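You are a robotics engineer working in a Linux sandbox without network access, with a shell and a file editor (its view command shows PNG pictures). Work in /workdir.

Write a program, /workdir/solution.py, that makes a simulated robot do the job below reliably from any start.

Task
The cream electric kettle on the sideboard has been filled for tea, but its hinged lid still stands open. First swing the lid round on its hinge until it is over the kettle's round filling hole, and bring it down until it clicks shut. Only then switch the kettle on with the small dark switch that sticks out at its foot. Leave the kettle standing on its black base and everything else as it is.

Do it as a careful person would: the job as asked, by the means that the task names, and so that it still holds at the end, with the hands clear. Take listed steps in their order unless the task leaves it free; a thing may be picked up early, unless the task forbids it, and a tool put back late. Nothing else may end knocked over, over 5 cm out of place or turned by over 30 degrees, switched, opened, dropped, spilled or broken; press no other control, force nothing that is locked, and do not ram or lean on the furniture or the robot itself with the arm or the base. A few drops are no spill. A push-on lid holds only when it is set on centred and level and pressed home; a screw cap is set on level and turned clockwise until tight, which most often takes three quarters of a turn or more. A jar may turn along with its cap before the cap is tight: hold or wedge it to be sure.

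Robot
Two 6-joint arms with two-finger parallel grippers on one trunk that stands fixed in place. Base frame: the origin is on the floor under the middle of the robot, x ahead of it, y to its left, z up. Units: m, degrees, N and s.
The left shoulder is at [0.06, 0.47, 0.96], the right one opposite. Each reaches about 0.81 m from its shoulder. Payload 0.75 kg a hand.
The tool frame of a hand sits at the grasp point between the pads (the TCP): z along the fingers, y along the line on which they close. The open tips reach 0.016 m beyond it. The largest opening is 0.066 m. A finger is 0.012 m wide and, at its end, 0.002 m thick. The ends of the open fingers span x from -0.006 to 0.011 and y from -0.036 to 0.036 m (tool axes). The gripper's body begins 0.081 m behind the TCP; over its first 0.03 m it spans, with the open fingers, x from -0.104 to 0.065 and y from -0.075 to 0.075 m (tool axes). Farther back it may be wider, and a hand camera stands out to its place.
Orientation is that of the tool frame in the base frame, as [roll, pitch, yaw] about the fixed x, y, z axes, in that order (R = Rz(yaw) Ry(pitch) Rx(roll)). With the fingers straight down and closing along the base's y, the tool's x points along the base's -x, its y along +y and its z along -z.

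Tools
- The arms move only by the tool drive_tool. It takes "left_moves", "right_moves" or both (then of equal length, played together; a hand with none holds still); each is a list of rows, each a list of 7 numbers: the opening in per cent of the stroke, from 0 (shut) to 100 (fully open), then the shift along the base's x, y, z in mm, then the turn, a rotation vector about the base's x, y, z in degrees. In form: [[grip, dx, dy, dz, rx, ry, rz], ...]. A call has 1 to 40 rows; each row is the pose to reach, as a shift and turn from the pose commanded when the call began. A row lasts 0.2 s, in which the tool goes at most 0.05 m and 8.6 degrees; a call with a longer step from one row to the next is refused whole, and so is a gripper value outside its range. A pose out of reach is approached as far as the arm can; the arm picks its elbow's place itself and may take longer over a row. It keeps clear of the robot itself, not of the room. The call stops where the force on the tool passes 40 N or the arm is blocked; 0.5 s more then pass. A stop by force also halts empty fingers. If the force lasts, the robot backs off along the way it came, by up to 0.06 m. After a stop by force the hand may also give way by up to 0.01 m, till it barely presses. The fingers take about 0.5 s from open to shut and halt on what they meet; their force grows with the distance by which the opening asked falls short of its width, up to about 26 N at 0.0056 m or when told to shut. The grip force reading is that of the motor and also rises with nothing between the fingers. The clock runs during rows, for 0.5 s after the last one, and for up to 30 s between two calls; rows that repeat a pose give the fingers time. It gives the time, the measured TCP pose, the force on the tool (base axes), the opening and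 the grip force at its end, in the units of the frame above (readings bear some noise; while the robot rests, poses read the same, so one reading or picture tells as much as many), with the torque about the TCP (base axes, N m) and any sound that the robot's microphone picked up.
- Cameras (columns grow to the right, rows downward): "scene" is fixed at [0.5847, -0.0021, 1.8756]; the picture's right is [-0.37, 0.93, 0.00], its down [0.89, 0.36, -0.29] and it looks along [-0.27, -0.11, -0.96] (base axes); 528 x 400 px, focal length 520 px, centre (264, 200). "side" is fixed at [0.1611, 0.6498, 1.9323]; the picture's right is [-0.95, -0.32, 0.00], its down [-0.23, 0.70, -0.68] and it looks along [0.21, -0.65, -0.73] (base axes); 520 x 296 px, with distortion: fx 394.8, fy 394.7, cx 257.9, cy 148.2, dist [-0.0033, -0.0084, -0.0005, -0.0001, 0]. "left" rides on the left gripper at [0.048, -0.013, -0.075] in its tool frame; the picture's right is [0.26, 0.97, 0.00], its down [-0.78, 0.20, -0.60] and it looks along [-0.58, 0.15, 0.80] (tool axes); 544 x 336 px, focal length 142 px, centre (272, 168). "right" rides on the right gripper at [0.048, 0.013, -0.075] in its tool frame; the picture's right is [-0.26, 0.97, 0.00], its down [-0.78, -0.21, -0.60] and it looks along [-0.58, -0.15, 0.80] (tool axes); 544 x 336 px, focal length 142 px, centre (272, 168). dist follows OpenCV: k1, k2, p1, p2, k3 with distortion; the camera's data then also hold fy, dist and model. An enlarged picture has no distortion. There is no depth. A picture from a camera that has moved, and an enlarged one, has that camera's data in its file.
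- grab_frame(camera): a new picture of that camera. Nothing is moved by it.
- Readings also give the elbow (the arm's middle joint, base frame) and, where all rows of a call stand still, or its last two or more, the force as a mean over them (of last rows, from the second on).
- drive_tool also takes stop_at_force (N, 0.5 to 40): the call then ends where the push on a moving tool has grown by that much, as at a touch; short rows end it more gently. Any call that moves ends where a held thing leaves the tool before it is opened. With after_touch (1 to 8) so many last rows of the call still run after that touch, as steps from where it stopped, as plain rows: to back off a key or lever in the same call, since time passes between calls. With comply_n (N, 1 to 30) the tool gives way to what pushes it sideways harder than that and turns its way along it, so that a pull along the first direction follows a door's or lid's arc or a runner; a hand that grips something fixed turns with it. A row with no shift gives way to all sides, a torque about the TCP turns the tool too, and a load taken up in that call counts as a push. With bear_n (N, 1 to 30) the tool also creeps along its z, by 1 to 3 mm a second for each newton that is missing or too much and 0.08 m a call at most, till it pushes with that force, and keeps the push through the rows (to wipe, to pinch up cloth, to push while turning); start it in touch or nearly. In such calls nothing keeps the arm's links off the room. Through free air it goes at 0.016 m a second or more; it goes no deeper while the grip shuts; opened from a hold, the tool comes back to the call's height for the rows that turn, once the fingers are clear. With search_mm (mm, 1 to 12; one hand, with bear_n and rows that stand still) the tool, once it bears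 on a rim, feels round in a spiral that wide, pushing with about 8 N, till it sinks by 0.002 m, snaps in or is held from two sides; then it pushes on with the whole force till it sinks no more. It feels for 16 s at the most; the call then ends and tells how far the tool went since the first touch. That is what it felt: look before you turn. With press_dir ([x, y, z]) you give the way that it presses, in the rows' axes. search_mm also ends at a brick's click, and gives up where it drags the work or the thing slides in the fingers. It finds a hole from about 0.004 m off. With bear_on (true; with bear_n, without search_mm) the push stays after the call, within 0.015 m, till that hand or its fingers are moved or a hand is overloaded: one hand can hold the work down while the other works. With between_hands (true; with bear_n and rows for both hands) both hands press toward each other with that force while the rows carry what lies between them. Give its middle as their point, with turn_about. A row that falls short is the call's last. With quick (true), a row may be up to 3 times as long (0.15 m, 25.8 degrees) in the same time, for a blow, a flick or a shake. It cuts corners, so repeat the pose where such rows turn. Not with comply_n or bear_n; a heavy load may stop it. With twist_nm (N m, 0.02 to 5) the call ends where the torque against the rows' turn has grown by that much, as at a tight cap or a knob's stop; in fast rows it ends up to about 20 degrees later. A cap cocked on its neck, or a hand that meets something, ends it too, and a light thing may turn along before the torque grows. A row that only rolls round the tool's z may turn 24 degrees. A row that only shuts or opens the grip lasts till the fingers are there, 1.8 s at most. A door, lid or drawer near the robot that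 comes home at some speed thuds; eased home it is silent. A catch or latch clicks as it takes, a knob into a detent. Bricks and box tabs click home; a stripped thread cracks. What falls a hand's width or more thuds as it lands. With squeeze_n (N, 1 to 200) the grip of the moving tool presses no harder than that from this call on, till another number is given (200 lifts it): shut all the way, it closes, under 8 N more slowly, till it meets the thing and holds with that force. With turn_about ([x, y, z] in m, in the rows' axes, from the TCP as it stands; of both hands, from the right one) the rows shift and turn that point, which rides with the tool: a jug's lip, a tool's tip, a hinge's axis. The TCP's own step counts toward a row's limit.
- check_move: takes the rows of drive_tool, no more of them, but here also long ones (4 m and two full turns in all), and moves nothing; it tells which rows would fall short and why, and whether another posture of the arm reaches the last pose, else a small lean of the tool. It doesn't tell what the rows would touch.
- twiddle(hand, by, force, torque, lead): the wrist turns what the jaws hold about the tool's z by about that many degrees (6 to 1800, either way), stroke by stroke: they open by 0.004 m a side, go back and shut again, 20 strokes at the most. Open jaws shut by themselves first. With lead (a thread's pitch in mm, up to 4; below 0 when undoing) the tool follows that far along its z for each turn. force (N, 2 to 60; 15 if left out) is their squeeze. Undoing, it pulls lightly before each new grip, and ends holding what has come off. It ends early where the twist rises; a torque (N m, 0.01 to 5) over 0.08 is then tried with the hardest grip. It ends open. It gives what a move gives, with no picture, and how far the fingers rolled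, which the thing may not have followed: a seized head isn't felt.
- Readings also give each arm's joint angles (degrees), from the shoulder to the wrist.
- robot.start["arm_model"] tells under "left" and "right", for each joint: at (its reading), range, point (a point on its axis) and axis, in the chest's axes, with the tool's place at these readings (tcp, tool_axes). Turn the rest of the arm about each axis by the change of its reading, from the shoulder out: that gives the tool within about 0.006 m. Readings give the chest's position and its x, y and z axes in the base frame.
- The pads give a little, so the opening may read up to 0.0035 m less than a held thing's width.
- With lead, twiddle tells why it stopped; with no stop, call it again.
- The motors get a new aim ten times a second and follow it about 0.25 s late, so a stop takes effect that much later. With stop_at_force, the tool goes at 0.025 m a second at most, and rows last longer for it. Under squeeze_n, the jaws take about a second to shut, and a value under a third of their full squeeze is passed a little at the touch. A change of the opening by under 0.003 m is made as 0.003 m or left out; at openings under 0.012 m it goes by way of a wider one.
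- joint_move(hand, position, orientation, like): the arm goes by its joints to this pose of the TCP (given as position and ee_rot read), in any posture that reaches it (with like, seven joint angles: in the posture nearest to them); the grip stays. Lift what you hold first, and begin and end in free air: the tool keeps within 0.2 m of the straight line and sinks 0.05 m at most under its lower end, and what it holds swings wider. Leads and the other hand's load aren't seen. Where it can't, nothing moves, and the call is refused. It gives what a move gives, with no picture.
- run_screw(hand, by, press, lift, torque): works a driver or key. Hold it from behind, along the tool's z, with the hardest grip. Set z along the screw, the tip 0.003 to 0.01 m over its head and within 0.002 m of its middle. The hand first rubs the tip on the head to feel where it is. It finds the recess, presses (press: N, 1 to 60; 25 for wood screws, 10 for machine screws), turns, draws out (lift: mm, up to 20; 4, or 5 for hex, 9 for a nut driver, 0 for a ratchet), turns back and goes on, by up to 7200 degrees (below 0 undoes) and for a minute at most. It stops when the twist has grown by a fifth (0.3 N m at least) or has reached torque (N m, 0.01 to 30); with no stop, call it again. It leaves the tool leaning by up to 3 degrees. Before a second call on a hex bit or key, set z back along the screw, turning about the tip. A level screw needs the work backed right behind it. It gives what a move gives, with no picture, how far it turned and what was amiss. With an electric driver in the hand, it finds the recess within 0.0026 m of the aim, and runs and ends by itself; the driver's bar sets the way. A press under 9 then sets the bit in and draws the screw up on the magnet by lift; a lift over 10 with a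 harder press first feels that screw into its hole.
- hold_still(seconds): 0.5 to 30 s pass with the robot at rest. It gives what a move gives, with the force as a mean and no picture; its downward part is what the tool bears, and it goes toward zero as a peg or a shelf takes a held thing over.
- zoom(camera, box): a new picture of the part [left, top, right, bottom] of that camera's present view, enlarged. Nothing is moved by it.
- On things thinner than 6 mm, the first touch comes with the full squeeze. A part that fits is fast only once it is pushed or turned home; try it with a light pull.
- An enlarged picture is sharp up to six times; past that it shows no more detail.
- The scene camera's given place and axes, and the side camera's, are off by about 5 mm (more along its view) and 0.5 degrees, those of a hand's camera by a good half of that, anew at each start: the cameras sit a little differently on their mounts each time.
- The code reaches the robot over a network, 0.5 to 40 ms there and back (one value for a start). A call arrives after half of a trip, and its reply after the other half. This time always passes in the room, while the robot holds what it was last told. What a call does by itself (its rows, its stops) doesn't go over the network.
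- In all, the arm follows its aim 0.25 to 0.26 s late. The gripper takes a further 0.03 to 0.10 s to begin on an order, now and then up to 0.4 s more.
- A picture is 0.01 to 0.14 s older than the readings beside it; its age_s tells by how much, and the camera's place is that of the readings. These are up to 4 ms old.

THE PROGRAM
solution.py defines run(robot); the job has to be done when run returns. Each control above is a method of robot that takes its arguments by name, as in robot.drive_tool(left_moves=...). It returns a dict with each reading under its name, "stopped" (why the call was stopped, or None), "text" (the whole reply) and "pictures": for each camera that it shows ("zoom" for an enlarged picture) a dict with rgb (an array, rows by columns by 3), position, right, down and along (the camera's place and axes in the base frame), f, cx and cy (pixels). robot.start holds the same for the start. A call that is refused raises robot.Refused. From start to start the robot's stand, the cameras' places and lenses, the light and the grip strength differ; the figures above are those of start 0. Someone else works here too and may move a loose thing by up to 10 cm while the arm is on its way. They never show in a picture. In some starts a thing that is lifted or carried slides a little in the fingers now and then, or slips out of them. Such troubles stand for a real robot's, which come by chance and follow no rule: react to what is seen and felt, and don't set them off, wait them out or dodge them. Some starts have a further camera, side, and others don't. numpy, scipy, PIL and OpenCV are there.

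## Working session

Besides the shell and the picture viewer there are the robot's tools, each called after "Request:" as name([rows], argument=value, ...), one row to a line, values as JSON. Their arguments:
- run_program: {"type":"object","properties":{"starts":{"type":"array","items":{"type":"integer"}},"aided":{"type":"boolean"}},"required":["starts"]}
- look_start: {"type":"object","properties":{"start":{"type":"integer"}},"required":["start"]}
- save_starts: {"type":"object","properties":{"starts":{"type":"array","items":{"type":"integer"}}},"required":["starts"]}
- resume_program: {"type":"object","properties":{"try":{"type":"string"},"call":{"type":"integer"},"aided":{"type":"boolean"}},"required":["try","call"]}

Start 0 reads:
time: 0.0
left_position: [0.254, 0.1405, 1.1974]
left_ee_rot: [179.5, -0.4, -180.0]
left_force: [0.7, -0.7, 0.6]
left_moment: [0.01, -0.01, 0.06]
left_grip_width: 0.0659
left_grasp_force: 0.0
left_joint angles: [59.5, 14.2, 0.0, 43.4, 0.1, 123.1, 59.5]
left_elbow: [0.127, 0.357, 1.2362]
right_position: [0.3002, -0.4698, 1.1584]
right_ee_rot: [-180.0, -0.4, 179.8]
right_force: [0.2, -0.6, -0.4]
right_moment: [0.0, -0.06, 0.0]
right_grip_width: 0.0659
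right_grasp_force: 0.1
right_joint angles: [0.0, -19.3, 0.0, 90.8, 0.0, 108.9, 0.1]
right_elbow: [0.0168, -0.4698, 1.2632]
chest position: [-0.0, -0.0, 0.96]
chest axes: [[1.0, 0.0, 0.0], [0.0, 1.0, 0.0], [0.0, 0.0, 1.0]]
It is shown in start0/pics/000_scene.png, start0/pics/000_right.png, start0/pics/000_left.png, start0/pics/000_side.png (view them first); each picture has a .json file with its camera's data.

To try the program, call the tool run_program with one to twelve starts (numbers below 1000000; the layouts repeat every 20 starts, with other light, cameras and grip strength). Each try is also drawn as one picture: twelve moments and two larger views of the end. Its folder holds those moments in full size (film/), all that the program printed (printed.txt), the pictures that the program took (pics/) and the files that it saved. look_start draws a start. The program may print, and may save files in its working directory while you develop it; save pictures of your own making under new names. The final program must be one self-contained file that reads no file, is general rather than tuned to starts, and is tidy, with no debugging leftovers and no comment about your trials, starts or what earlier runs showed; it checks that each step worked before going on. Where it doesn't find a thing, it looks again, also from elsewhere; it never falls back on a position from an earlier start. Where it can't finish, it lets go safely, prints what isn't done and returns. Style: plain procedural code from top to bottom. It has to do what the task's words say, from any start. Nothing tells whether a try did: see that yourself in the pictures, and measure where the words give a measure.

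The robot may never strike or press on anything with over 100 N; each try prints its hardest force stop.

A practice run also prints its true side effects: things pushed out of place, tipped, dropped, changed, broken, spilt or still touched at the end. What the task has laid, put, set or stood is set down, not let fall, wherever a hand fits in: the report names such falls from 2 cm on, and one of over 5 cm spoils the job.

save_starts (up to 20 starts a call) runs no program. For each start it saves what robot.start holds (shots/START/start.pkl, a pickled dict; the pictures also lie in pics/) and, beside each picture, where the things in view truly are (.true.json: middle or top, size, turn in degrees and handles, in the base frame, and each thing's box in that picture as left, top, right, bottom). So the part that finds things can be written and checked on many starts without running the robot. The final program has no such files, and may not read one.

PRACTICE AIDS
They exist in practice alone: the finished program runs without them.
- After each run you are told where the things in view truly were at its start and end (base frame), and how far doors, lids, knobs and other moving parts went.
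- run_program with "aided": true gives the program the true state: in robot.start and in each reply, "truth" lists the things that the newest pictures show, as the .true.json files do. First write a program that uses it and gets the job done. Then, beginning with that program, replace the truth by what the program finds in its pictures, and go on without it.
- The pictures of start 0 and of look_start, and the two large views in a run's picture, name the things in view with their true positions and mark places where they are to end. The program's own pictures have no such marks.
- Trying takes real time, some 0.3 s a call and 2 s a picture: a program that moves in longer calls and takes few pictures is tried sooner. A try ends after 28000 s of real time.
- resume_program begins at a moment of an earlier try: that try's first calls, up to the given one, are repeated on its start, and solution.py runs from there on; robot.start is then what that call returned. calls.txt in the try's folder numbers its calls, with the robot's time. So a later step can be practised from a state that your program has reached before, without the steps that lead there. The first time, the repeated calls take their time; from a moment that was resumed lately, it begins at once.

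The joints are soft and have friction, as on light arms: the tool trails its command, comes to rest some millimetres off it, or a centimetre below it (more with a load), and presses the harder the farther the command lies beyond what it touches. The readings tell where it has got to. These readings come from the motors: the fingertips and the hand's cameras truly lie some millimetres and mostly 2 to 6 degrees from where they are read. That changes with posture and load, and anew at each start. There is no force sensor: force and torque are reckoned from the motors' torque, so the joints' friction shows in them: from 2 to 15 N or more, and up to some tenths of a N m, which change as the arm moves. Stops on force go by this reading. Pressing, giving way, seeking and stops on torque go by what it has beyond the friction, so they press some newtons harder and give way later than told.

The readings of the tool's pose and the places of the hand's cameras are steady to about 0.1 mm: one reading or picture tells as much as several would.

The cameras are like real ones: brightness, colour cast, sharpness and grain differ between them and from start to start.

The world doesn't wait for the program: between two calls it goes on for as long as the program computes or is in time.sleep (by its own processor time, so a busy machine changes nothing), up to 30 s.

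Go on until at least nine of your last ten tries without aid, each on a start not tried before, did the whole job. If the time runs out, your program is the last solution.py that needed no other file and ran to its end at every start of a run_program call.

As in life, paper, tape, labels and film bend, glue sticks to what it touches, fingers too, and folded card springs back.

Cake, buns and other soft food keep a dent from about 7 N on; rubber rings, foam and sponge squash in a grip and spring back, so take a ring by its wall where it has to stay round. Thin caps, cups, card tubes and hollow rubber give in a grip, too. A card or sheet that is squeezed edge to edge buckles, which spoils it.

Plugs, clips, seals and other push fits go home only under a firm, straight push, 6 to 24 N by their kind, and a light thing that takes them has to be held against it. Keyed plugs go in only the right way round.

```bash
cd /workdir; ls -laR . | head -50; cat start0/pics/*.json; nproc; python3 -V
```

```text
.:
total 16
drwxr-xr-x  4 agent agent 4096 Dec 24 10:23 .
drwxr-xr-x 22 root  root  4096 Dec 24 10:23 ..
drwxr-xr-x  2 agent agent 4096 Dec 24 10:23 pics
drwxr-xr-x  3 agent agent 4096 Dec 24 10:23 start0

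./pics:
total 8
drwxr-xr-x 2 agent agent 4096 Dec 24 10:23 .
drwxr-xr-x 4 agent agent 4096 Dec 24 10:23 ..

./start0:
total 12
drwxr-xr-x 3 agent agent 4096 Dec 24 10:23 .
drwxr-xr-x 4 agent agent 4096 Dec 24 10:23 ..
drwxr-xr-x 2 agent agent 4096 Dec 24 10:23 pics

./start0/pics:
total 956
drwxr-xr-x 2 agent agent   4096 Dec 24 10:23 .
drwxr-xr-x 3 agent agent   4096 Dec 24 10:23 ..
-rw-r--r-- 1 agent agent    196 Jan  1  1970 000_left.json
-rw-r--r-- 1 agent agent 220844 Jan  1  1970 000_left.png
-rw-r--r-- 1 agent agent    198 Jan  1  1970 000_right.json
-rw-r--r-- 1 agent agent 196378 Jan  1  1970 000_right.png
-rw-r--r-- 1 agent agent    198 Jan  1  1970 000_scene.json
-rw-r--r-- 1 agent agent 333080 Jan  1  1970 000_scene.png
-rw-r--r-- 1 agent agent    280 Jan  1  1970 000_side.json
-rw-r--r-- 1 agent agent 197089 Jan  1  1970 000_side.png
{"position": [0.2054, 0.1267, 1.2726], "right": [-0.2545, 0.967, 0.0113], "down": [0.7798, 0.1981, 0.5939], "along": [0.5721, 0.1599, -0.8045], "f": 142.0, "cx": 272.0, "cy": 168.0, "age_s": 0.09}{"position": [0.2525, -0.4585, 1.233], "right": [0.2606, 0.9654, -0.0001], "down": [0.7785, -0.21, 0.5916], "along": [0.5711, -0.1542, -0.8063], "f": 142.0, "cx": 272.0, "cy": 168.0, "age_s": 0.088}{"position": [0.5847, -0.0021, 1.8756], "right": [-0.3718, 0.9283, 0.0], "down": [0.888, 0.3557, -0.2916], "along": [-0.2707, -0.1084, -0.9565], "f": 519.6, "cx": 264.0, "cy": 200.0, "age_s": 0.079}{"position": [0.1611, 0.6498, 1.9323], "right": [-0.9489, -0.3156, 0.0], "down": [-0.2312, 0.6951, -0.6807], "along": [0.2148, -0.6459, -0.7325], "f": 394.8, "cx": 257.9, "cy": 148.2, "fy": 394.7, "dist": [-0.0033, -0.0084, -0.0005, -0.0001, 0], "model": "radial", "age_s": 0.086}2
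Python 3.13.15
```

View /workdir/start0/pics/000_scene.png

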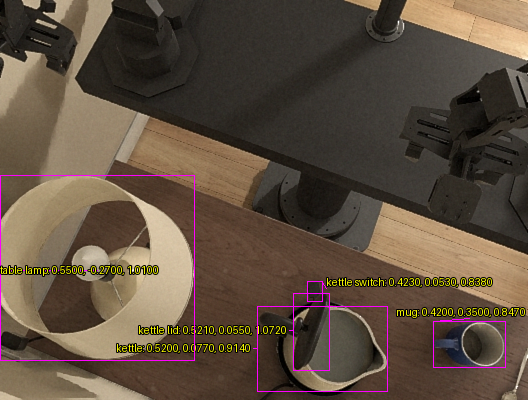

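View /workdir/start0/pics/000_right.png

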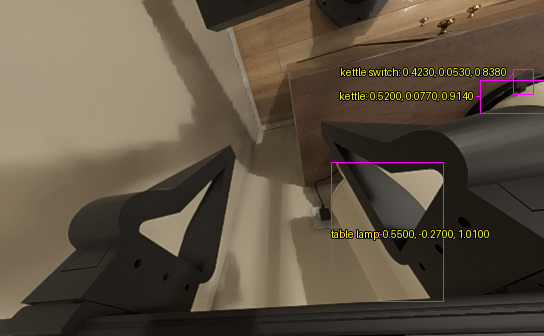

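View /workdir/start0/pics/000_left.png

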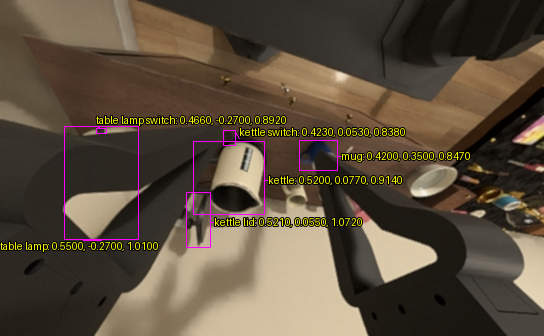

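View /workdir/start0/pics/000_side.png

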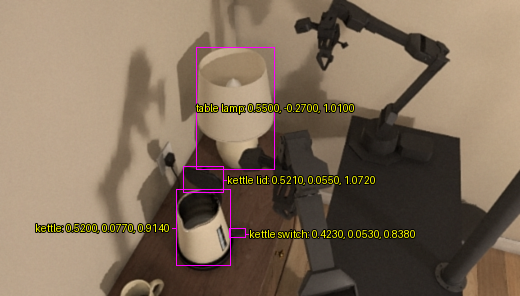

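Request:
save_starts(starts=[0,1,2,3,4,5,6,7,8,9,10,11,12,13,14,15,16,17,18,19])

```text
shots/0: start.pkl, pics/000_scene.true.json, pics/000_right.true.json, pics/000_left.true.json, pics/000_side.true.json
shots/1: start.pkl, pics/000_scene.true.json, pics/000_right.true.json, pics/000_left.true.json, pics/000_side.true.json
shots/2: start.pkl, pics/000_scene.true.json, pics/000_right.true.json, pics/000_left.true.json, pics/000_side.true.json
shots/3: start.pkl, pics/000_scene.true.json, pics/000_right.true.json, pics/000_left.true.json, pics/000_side.true.json
shots/4: start.pkl, pics/000_scene.true.json, pics/000_right.true.json, pics/000_left.true.json, pics/000_side.true.json
shots/5: start.pkl, pics/000_scene.true.json, pics/000_right.true.json, pics/000_left.true.json, pics/000_side.true.json
shots/6: start.pkl, pics/000_scene.true.json, pics/000_right.true.json, pics/000_left.true.json, pics/000_side.true.json
shots/7: start.pkl, pics/000_scene.true.json, pics/000_right.true.json, pics/000_left.true.json, pics/000_side.true.json
shots/8: start.pkl, pics/000_scene.true.json, pics/000_right.true.json, pics/000_left.true.json, pics/000_side.true.json
shots/9: start.pkl, pics/000_scene.true.json, pics/000_right.true.json, pics/000_left.true.json, pics/000_side.true.json
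shots/10: start.pkl, pics/000_scene.true.json, pics/000_right.true.json, pics/000_left.true.json, pics/000_side.true.json
shots/11: start.pkl, pics/000_scene.true.json, pics/000_right.true.json, pics/000_left.true.json, pics/000_side.true.json
shots/12: start.pkl, pics/000_scene.true.json, pics/000_right.true.json, pics/000_left.true.json, pics/000_side.true.json
shots/13: start.pkl, pics/000_scene.true.json, pics/000_right.true.json, pics/000_left.true.json, pics/000_side.true.json
shots/14: start.pkl, pics/000_scene.true.json, pics/000_right.true.json, pics/000_left.true.json, pics/000_side.true.json
shots/15: start.pkl, pics/000_scene.true.json, pics/000_right.true.json, pics/000_left.true.json, pics/000_side.true.json
shots/16: start.pkl, pics/000_scene.true.json, pics/000_right.true.json, pics/000_left.true.json, pics/000_side.true.json
shots/17: start.pkl, pics/000_scene.true.json, pics/000_right.true.json, pics/000_left.true.json, pics/000_side.true.json
shots/18: start.pkl, pics/000_scene.true.json, pics/000_right.true.json, pics/000_left.true.json, pics/000_side.true.json
shots/19: start.pkl, pics/000_scene.true.json, pics/000_right.true.json, pics/000_left.true.json, pics/000_side.true.json
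```

```bash
cd /workdir; ls shots/0 shots/0/pics; cat shots/0/pics/000_scene.true.json; echo; python3 -c "
import pickle
d=pickle.load(open('shots/0/start.pkl','rb'))
for k,v in d.items():
    if k=='pictures':
        for c,p in v.items(): print(c,{a:(b.shape if a=='rgb' else b) for a,b in p.items()})
    else: print(k,':',v)
"
```

```text
shots/0:
pics
start.pkl

shots/0/pics:
000_left.json
000_left.png
000_left.true.json
000_right.json
000_right.png
000_right.true.json
000_scene.json
000_scene.png
000_scene.true.json
000_side.json
000_side.png
000_side.true.json
{"time_s": 0.0, "things": [{"name": "kettle lid", "centre": [0.521, 0.055, 1.072], "handles": [[0.52, 0.034, 1.092]], "moves": "turns", "axis": [1.0, 0.0, 0.0], "pivot": [0.52, 0.046, 1.015], "now": 82.0, "shut_open": [0.0, 82.0], "box": [293, 293, 329, 370]}, {"name": "kettle switch", "centre": [0.423, 0.053, 0.838], "handles": [[0.419, 0.05, 0.842]], "moves": "turns", "axis": [0.5, -0.87, 0.0], "pivot": [0.457, 0.072, 0.838], "now": 0.0, "shut_open": [0.0, 14.0], "box": [307, 281, 322, 301]}, {"name": "table lamp switch", "centre": [0.466, -0.27, 0.892], "handles": [[0.464, -0.27, 0.892]], "moves": "slides", "axis": [1.0, 0.0, 0.0], "now": -0.0, "shut_open": [0.0, 0.002]}, {"name": "kettle", "centre": [0.52, 0.077, 0.914], "size": [0.219, 0.156, 0.196], "yaw": -90.0, "tilt": 0, "foot_top_z": [0.816, 1.012], "handles": [[0.52, -0.017, 0.929]], "box": [257, 306, 387, 391]}, {"name": "table lamp", "centre": [0.55, -0.27, 1.01], "size": [0.26, 0.26, 0.42], "yaw": -90.0, "tilt": 0, "foot_top_z": [0.8, 1.22], "handles": [[0.55, -0.27, 1.017]], "box": [0, 175, 194, 360]}, {"name": "mug", "centre": [0.42, 0.35, 0.847], "size": [0.116, 0.078, 0.095], "yaw": -70.0, "tilt": 0, "foot_top_z": [0.8, 0.895], "handles": [[0.438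, 0.3, 0.855]], "box": [433, 321, 505, 367]}]}
stopped : None
text : time: 0.0
left_position: [0.254, 0.1405, 1.1974]
left_ee_rot: [179.5, -0.4, -180.0]
left_force: [0.7, -0.7, 0.6]
left_moment: [0.01, -0.01, 0.06]
left_grip_width: 0.0659
left_grasp_force: 0.0
left_joint angles: [59.5, 14.2, 0.0, 43.4, 0.1, 123.1, 59.5]
left_elbow: [0.127, 0.357, 1.2362]
right_position: [0.3002, -0.4698, 1.1584]
right_ee_rot: [-180.0, -0.4, 179.8]
right_force: [0.2, -0.6, -0.4]
right_moment: [0.0, -0.06, 0.0]
right_grip_width: 0.0659
right_grasp_force: 0.1
right_joint angles: [0.0, -19.3, 0.0, 90.8, 0.0, 108.9, 0.1]
right_elbow: [0.0168, -0.4698, 1.2632]
chest position: [-0.0, -0.0, 0.96]
chest axes: [[1.0, 0.0, 0.0], [0.0, 1.0, 0.0], [0.0, 0.0, 1.0]]
time : 0.0
left_position : [0.254, 0.1405, 1.1974]
left_ee_rot : [179.5, -0.4, -180.0]
left_force : [0.7, -0.7, 0.6]
left_moment : [0.01, -0.01, 0.06]
left_grip_width : 0.0659
left_grasp_force : 0.0
left_joint angles : [59.5, 14.2, 0.0, 43.4, 0.1, 123.1, 59.5]
left_elbow : [0.127, 0.357, 1.2362]
right_position : [0.3002, -0.4698, 1.1584]
right_ee_rot : [-180.0, -0.4, 179.8]
right_force : [0.2, -0.6, -0.4]
right_moment : [0.0, -0.06, 0.0]
right_grip_width : 0.0659
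right_grasp_force : 0.1
right_joint angles : [0.0, -19.3, 0.0, 90.8, 0.0, 108.9, 0.1]
right_elbow : [0.0168, -0.4698, 1.2632]
chest position : [-0.0, -0.0, 0.96]
chest axes : [[1.0, 0.0, 0.0], [0.0, 1.0, 0.0], [0.0, 0.0, 1.0]]
scene {'position': array([ 0.5847, -0.0021,  1.8756]), 'right': array([-0.3718,  0.9283,  0.    ]), 'down': array([ 0.888 ,  0.3557, -0.2916]), 'along': array([-0.2707, -0.1084, -0.9565]), 'f': 519.6, 'cx': 264.0, 'cy': 200.0, 'age_s': 0.079, 'rgb': (400, 528, 3)}
right {'position': array([ 0.2525, -0.4585,  1.233 ]), 'right': array([ 2.606e-01,  9.654e-01, -1.000e-04]), 'down': array([ 0.7785, -0.21  ,  0.5916]), 'along': array([ 0.5711, -0.1542, -0.8063]), 'f': 142.0, 'cx': 272.0, 'cy': 168.0, 'age_s': 0.088, 'rgb': (336, 544, 3)}
left {'position': array([0.2054, 0.1267, 1.2726]), 'right': array([-0.2545,  0.967 ,  0.0113]), 'down': array([0.7798, 0.1981, 0.5939]), 'along': array([ 0.5721,  0.1599, -0.8045]), 'f': 142.0, 'cx': 272.0, 'cy': 168.0, 'age_s': 0.09, 'rgb': (336, 544, 3)}
side {'position': array([0.1611, 0.6498, 1.9323]), 'right': array([-0.9489, -0.3156,  0.    ]), 'down': array([-0.2312,  0.6951, -0.6807]), 'along': array([ 0.2148, -0.6459, -0.7325]), 'f': 394.8, 'cx': 257.9, 'cy': 148.2, 'fy': 394.7, 'dist': array([-0.0033, -0.0084, -0.0005, -0.0001,  0.    ]), 'model': 'radial', 'age_s': 0.086, 'rgb': (296, 520, 3)}
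arm_model : {'left': {'at': [59.49, 14.22, 0.0, 43.36, 0.12, 123.09, 59.46], 'range': [[-175.0, 175.0], [-104.0, 70.0], [0.0, 0.0], [2.0, 178.0], [-175.0, 175.0], [-105.0, 126.0], [-175.0, 175.0]], 'point': [[0.06, 0.47, -0.048], [0.06, 0.47, 0.0], [0.06, 0.47, 0.0], [0.1267, 0.3568, 0.2762], [0.2124, 0.2113, 0.3834], [0.2553, 0.1386, 0.437], [0.2545, 0.1396, 0.3323]], 'axis': [[0.0, 0.0, -1.0], [0.8615, 0.5077, 0.0], [0.0, 0.0, 0.0], [0.8615, 0.5077, 0.0], [-0.4285, 0.7272, -0.5362], [0.8621, 0.5067, -0.0018], [0.0075, -0.0091, 0.9999]], 'slides': [False, False, False, False, False, False, False], 'tcp': [0.2539, 0.1404, 0.2373], 'tool_axes': [[-1.0, 0.0008, 0.0067], [0.0009, 1.0, 0.0091], [-0.0067, 0.0091, -0.9999]]}, 'right': {'at': [-0.05, -19.3, 0.0, 90.8, 0.04, 108.92, 0.13], 'range': [[-175.0, 175.0], [-104.0, 70.0], [0.0, 0.0], [2.0, 178.0], [-175.0, 175.0], [-105.0, 126.0], [-175.0, 175.0]], 'point': [[0.06, -0.47, -0.0481], [0.06, -0.47, 0.0], [0.06, -0.47, 0.0], [0.0171, -0.47, 0.3028], [0.2067, -0.4701, 0.3663], [0.3015, -0.4702, 0.398], [0.3008, -0.4701, 0.2933]], 'axis': [[0.0, 0.0, 1.0], [0.0009, 1.0, 0.0], [0.0, 0.0, 0.0], [0.0009, 1.0, 0.0], [0.9483, -0.0008, 0.3173], [0.0006, 1.0, 0.0007], [-0.0074, 0.0007, -1.0]], 'slides': [False, False, False, False, False, False, False], 'tcp': [0.3002, -0.4701, 0.1983], 'tool_axes': [[-1.0, 0.0037, 0.0066], [0.0037, 1.0, 0.0007], [-0.0066, 0.0007, -1.0]]}}
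```

```bash
cd /workdir; cat > mont.py <<'E'
import pickle,sys,numpy as np,cv2
for cam in ['scene','side','left','right']:
    ims=[]
    for s in range(20):
        d=pickle.load(open(f'shots/{s}/start.pkl','rb'))
        p=d['pictures'].get(cam)
        im=np.zeros((400,544,3),np.uint8)
        if p is not None:
            r=p['rgb']; print(cam,s,r.shape,np.round(p['position'],3),np.round(p['along'],2),p['f'])
            h,w=r.shape[:2]; k=min(400/h,544/w); r=cv2.resize(r,None,fx=k,fy=k)
            im[:r.shape[0],:r.shape[1]]=r[:,:,::-1]
        cv2.putText(im,str(s),(5,25),0,0.9,(0,255,255),2)
        ims.append(im)
    for h in range(2):
        a=ims[h*10:h*10+10]+[np.zeros_like(ims[0])]*2
        cv2.imwrite(f'm_{cam}{h}.png',np.vstack([np.hstack(a[i*3:i*3+3]) for i in range(4)]))
E
python3 mont.py
```

```text
scene 0 (400, 528, 3) [ 0.585 -0.002  1.876] [-0.27 -0.11 -0.96] 519.6
scene 1 (400, 528, 3) [ 0.559 -0.159  1.892] [-0.24  0.05 -0.97] 457.3
scene 2 (400, 528, 3) [ 0.625 -0.166  1.862] [-0.3   0.01 -0.95] 513.9
scene 3 (400, 528, 3) [-0.113 -0.184  2.156] [ 0.45  0.02 -0.89] 549.5
scene 4 (400, 528, 3) [ 0.559 -0.298  1.865] [-0.28  0.25 -0.93] 482.7
scene 5 (400, 528, 3) [ 0.076 -0.089  1.857] [ 0.42 -0.08 -0.9 ] 490.4
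scene 6 (400, 528, 3) [ 0.345 -0.081  2.015] [ 0.11  0.11 -0.99] 549.5
scene 7 (400, 528, 3) [ 0.369 -0.138  2.002] [-0.01  0.2  -0.98] 549.5
scene 8 (400, 528, 3) [ 0.473 -0.151  1.921] [-0.13  0.26 -0.96] 549.5
scene 9 (400, 528, 3) [ 0.614 -0.298  1.882] [-0.34  0.26 -0.9 ] 462.8
scene 10 (400, 528, 3) [ 0.388 -0.275  1.98 ] [ 0.03  0.35 -0.94] 549.5
scene 11 (400, 528, 3) [ 0.21  -0.228  1.974] [ 0.2   0.3  -0.93] 549.5
scene 12 (400, 528, 3) [ 0.322 -0.214  1.922] [ 0.06  0.37 -0.93] 549.5
scene 13 (400, 528, 3) [ 0.372 -0.233  1.924] [ 0.06  0.39 -0.92] 549.5
scene 14 (400, 528, 3) [ 0.398 -0.103  1.898] [ 0.04  0.19 -0.98] 549.5
scene 15 (400, 528, 3) [ 0.551 -0.19   1.872] [-0.29  0.05 -0.96] 491.0
scene 16 (400, 528, 3) [ 0.218 -0.079  2.002] [ 0.24  0.11 -0.96] 549.5
scene 17 (400, 528, 3) [-0.077 -0.178  2.278] [ 0.36  0.15 -0.92] 549.5
scene 18 (400, 528, 3) [ 0.579 -0.05   1.984] [-0.23  0.21 -0.95] 549.5
scene 19 (400, 528, 3) [-0.014 -0.103  1.938] [ 0.45  0.11 -0.88] 388.4
side 0 (296, 520, 3) [0.161 0.65  1.932] [ 0.21 -0.65 -0.73] 394.8
side 1 (296, 520, 3) [0.124 0.636 1.933] [ 0.28 -0.62 -0.73] 394.8
side 2 (296, 520, 3) [ 0.122 -0.538  1.749] [ 0.33  0.66 -0.68] 394.8
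side 3 (296, 520, 3) [0.489 0.322 1.717] [-0.16 -0.49 -0.86] 394.8
side 4 (296, 520, 3) [0.237 0.712 1.886] [ 0.13 -0.7  -0.7 ] 394.8
side 5 (296, 520, 3) [0.339 0.491 1.607] [ 0.17 -0.72 -0.68] 384.0
side 6 (296, 520, 3) [0.43  0.689 1.712] [-0.02 -0.78 -0.62] 394.8
side 7 (296, 520, 3) [-0.129 -0.647  1.546] [ 0.63  0.63 -0.46] 394.8
side 8 (296, 520, 3) [0.29  0.404 1.7  ] [ 0.19 -0.62 -0.76] 379.9
side 9 (296, 520, 3) [0.392 0.359 1.742] [ 0.11 -0.59 -0.8 ] 370.2
side 10 (296, 520, 3) [0.451 0.745 1.644] [-0.05 -0.82 -0.57] 394.8
side 11 (296, 520, 3) [-0.091  0.672  1.55 ] [ 0.57 -0.67 -0.47] 394.8
side 12 (296, 520, 3) [0.376 0.383 1.722] [ 0.05 -0.62 -0.78] 359.0
side 13 (296, 520, 3) [0.473 0.509 1.579] [-0.08 -0.73 -0.68] 394.8
side 14 (296, 520, 3) [0.353 0.616 1.941] [ 0.09 -0.66 -0.75] 394.8
side 15 (296, 520, 3) [ 0.072 -0.548  1.75 ] [ 0.33  0.53 -0.78] 298.0
side 16 (296, 520, 3) [-0.176 -0.606  2.065] [ 0.5   0.4  -0.77] 394.8
side 17 (296, 520, 3) [-0.069  0.622  1.635] [ 0.54 -0.6  -0.59] 372.2
side 18 (296, 520, 3) [-0.113 -0.461  1.749] [ 0.49  0.59 -0.65] 394.8
side 19 (296, 520, 3) [-0.081  0.575  1.678] [ 0.56 -0.54 -0.63] 370.7
left 0 (336, 544, 3) [0.205 0.127 1.273] [ 0.57  0.16 -0.8 ] 142.0
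left 1 (336, 544, 3) [0.242 0.192 1.274] [ 0.57  0.16 -0.8 ] 142.0
left 2 (336, 544, 3) [0.206 0.127 1.274] [ 0.57  0.16 -0.8 ] 142.0
left 3 (336, 544, 3) [0.213 0.115 1.273] [ 0.57  0.16 -0.8 ] 142.0
left 4 (336, 544, 3) [0.25  0.178 1.274] [ 0.57  0.16 -0.8 ] 142.0
left 5 (336, 544, 3) [0.208 0.121 1.274] [ 0.57  0.16 -0.8 ] 142.0
left 6 (336, 544, 3) [0.252 0.457 1.234] [ 0.57  0.15 -0.8 ] 142.0
left 7 (336, 544, 3) [0.253 0.458 1.234] [ 0.57  0.15 -0.81] 142.0
left 8 (336, 544, 3) [0.212 0.118 1.273] [ 0.57  0.16 -0.8 ] 142.0
left 9 (336, 544, 3) [0.203 0.133 1.274] [ 0.57  0.16 -0.8 ] 142.0
left 10 (336, 544, 3) [0.252 0.457 1.234] [ 0.57  0.15 -0.81] 142.0
left 11 (336, 544, 3) [0.252 0.456 1.234] [ 0.57  0.16 -0.81] 142.0
left 12 (336, 544, 3) [0.202 0.132 1.274] [ 0.57  0.16 -0.81] 142.0
left 13 (336, 544, 3) [0.208 0.123 1.274] [ 0.57  0.16 -0.8 ] 142.0
left 14 (336, 544, 3) [0.21  0.119 1.274] [ 0.57  0.16 -0.8 ] 142.0
left 15 (336, 544, 3) [0.21  0.117 1.273] [ 0.57  0.16 -0.8 ] 142.0
left 16 (336, 544, 3) [0.252 0.456 1.234] [ 0.57  0.15 -0.81] 142.0
left 17 (336, 544, 3) [0.252 0.458 1.234] [ 0.57  0.16 -0.81] 142.0
left 18 (336, 544, 3) [0.253 0.456 1.234] [ 0.57  0.15 -0.81] 142.0
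left 19 (336, 544, 3) [0.252 0.457 1.234] [ 0.57  0.15 -0.81] 142.0
right 0 (336, 544, 3) [ 0.252 -0.458  1.233] [ 0.57 -0.15 -0.81] 142.0
right 1 (336, 544, 3) [ 0.254 -0.456  1.233] [ 0.57 -0.16 -0.81] 142.0
right 2 (336, 544, 3) [ 0.254 -0.457  1.232] [ 0.57 -0.15 -0.81] 142.0
right 3 (336, 544, 3) [ 0.253 -0.456  1.233] [ 0.57 -0.15 -0.81] 142.0
right 4 (336, 544, 3) [ 0.253 -0.458  1.232] [ 0.57 -0.15 -0.81] 142.0
right 5 (336, 544, 3) [ 0.255 -0.458  1.233] [ 0.57 -0.15 -0.81] 142.0
right 6 (336, 544, 3) [ 0.252 -0.459  1.233] [ 0.57 -0.15 -0.81] 142.0
right 7 (336, 544, 3) [ 0.252 -0.456  1.233] [ 0.57 -0.15 -0.81] 142.0
right 8 (336, 544, 3) [ 0.252 -0.456  1.233] [ 0.57 -0.15 -0.81] 142.0
right 9 (336, 544, 3) [ 0.255 -0.457  1.233] [ 0.57 -0.15 -0.81] 142.0
right 10 (336, 544, 3) [ 0.253 -0.458  1.233] [ 0.57 -0.15 -0.81] 142.0
right 11 (336, 544, 3) [ 0.254 -0.458  1.233] [ 0.57 -0.16 -0.81] 142.0
right 12 (336, 544, 3) [ 0.254 -0.458  1.233] [ 0.57 -0.15 -0.81] 142.0
right 13 (336, 544, 3) [ 0.252 -0.457  1.233] [ 0.57 -0.15 -0.8 ] 142.0
right 14 (336, 544, 3) [ 0.253 -0.459  1.233] [ 0.57 -0.15 -0.81] 142.0
right 15 (336, 544, 3) [ 0.254 -0.458  1.233] [ 0.57 -0.15 -0.81] 142.0
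right 16 (336, 544, 3) [ 0.255 -0.458  1.233] [ 0.57 -0.16 -0.81] 142.0
right 17 (336, 544, 3) [ 0.251 -0.458  1.233] [ 0.57 -0.15 -0.81] 142.0
right 18 (336, 544, 3) [ 0.254 -0.457  1.233] [ 0.57 -0.15 -0.81] 142.0
right 19 (336, 544, 3) [ 0.252 -0.458  1.233] [ 0.57 -0.15 -0.81] 142.0
```

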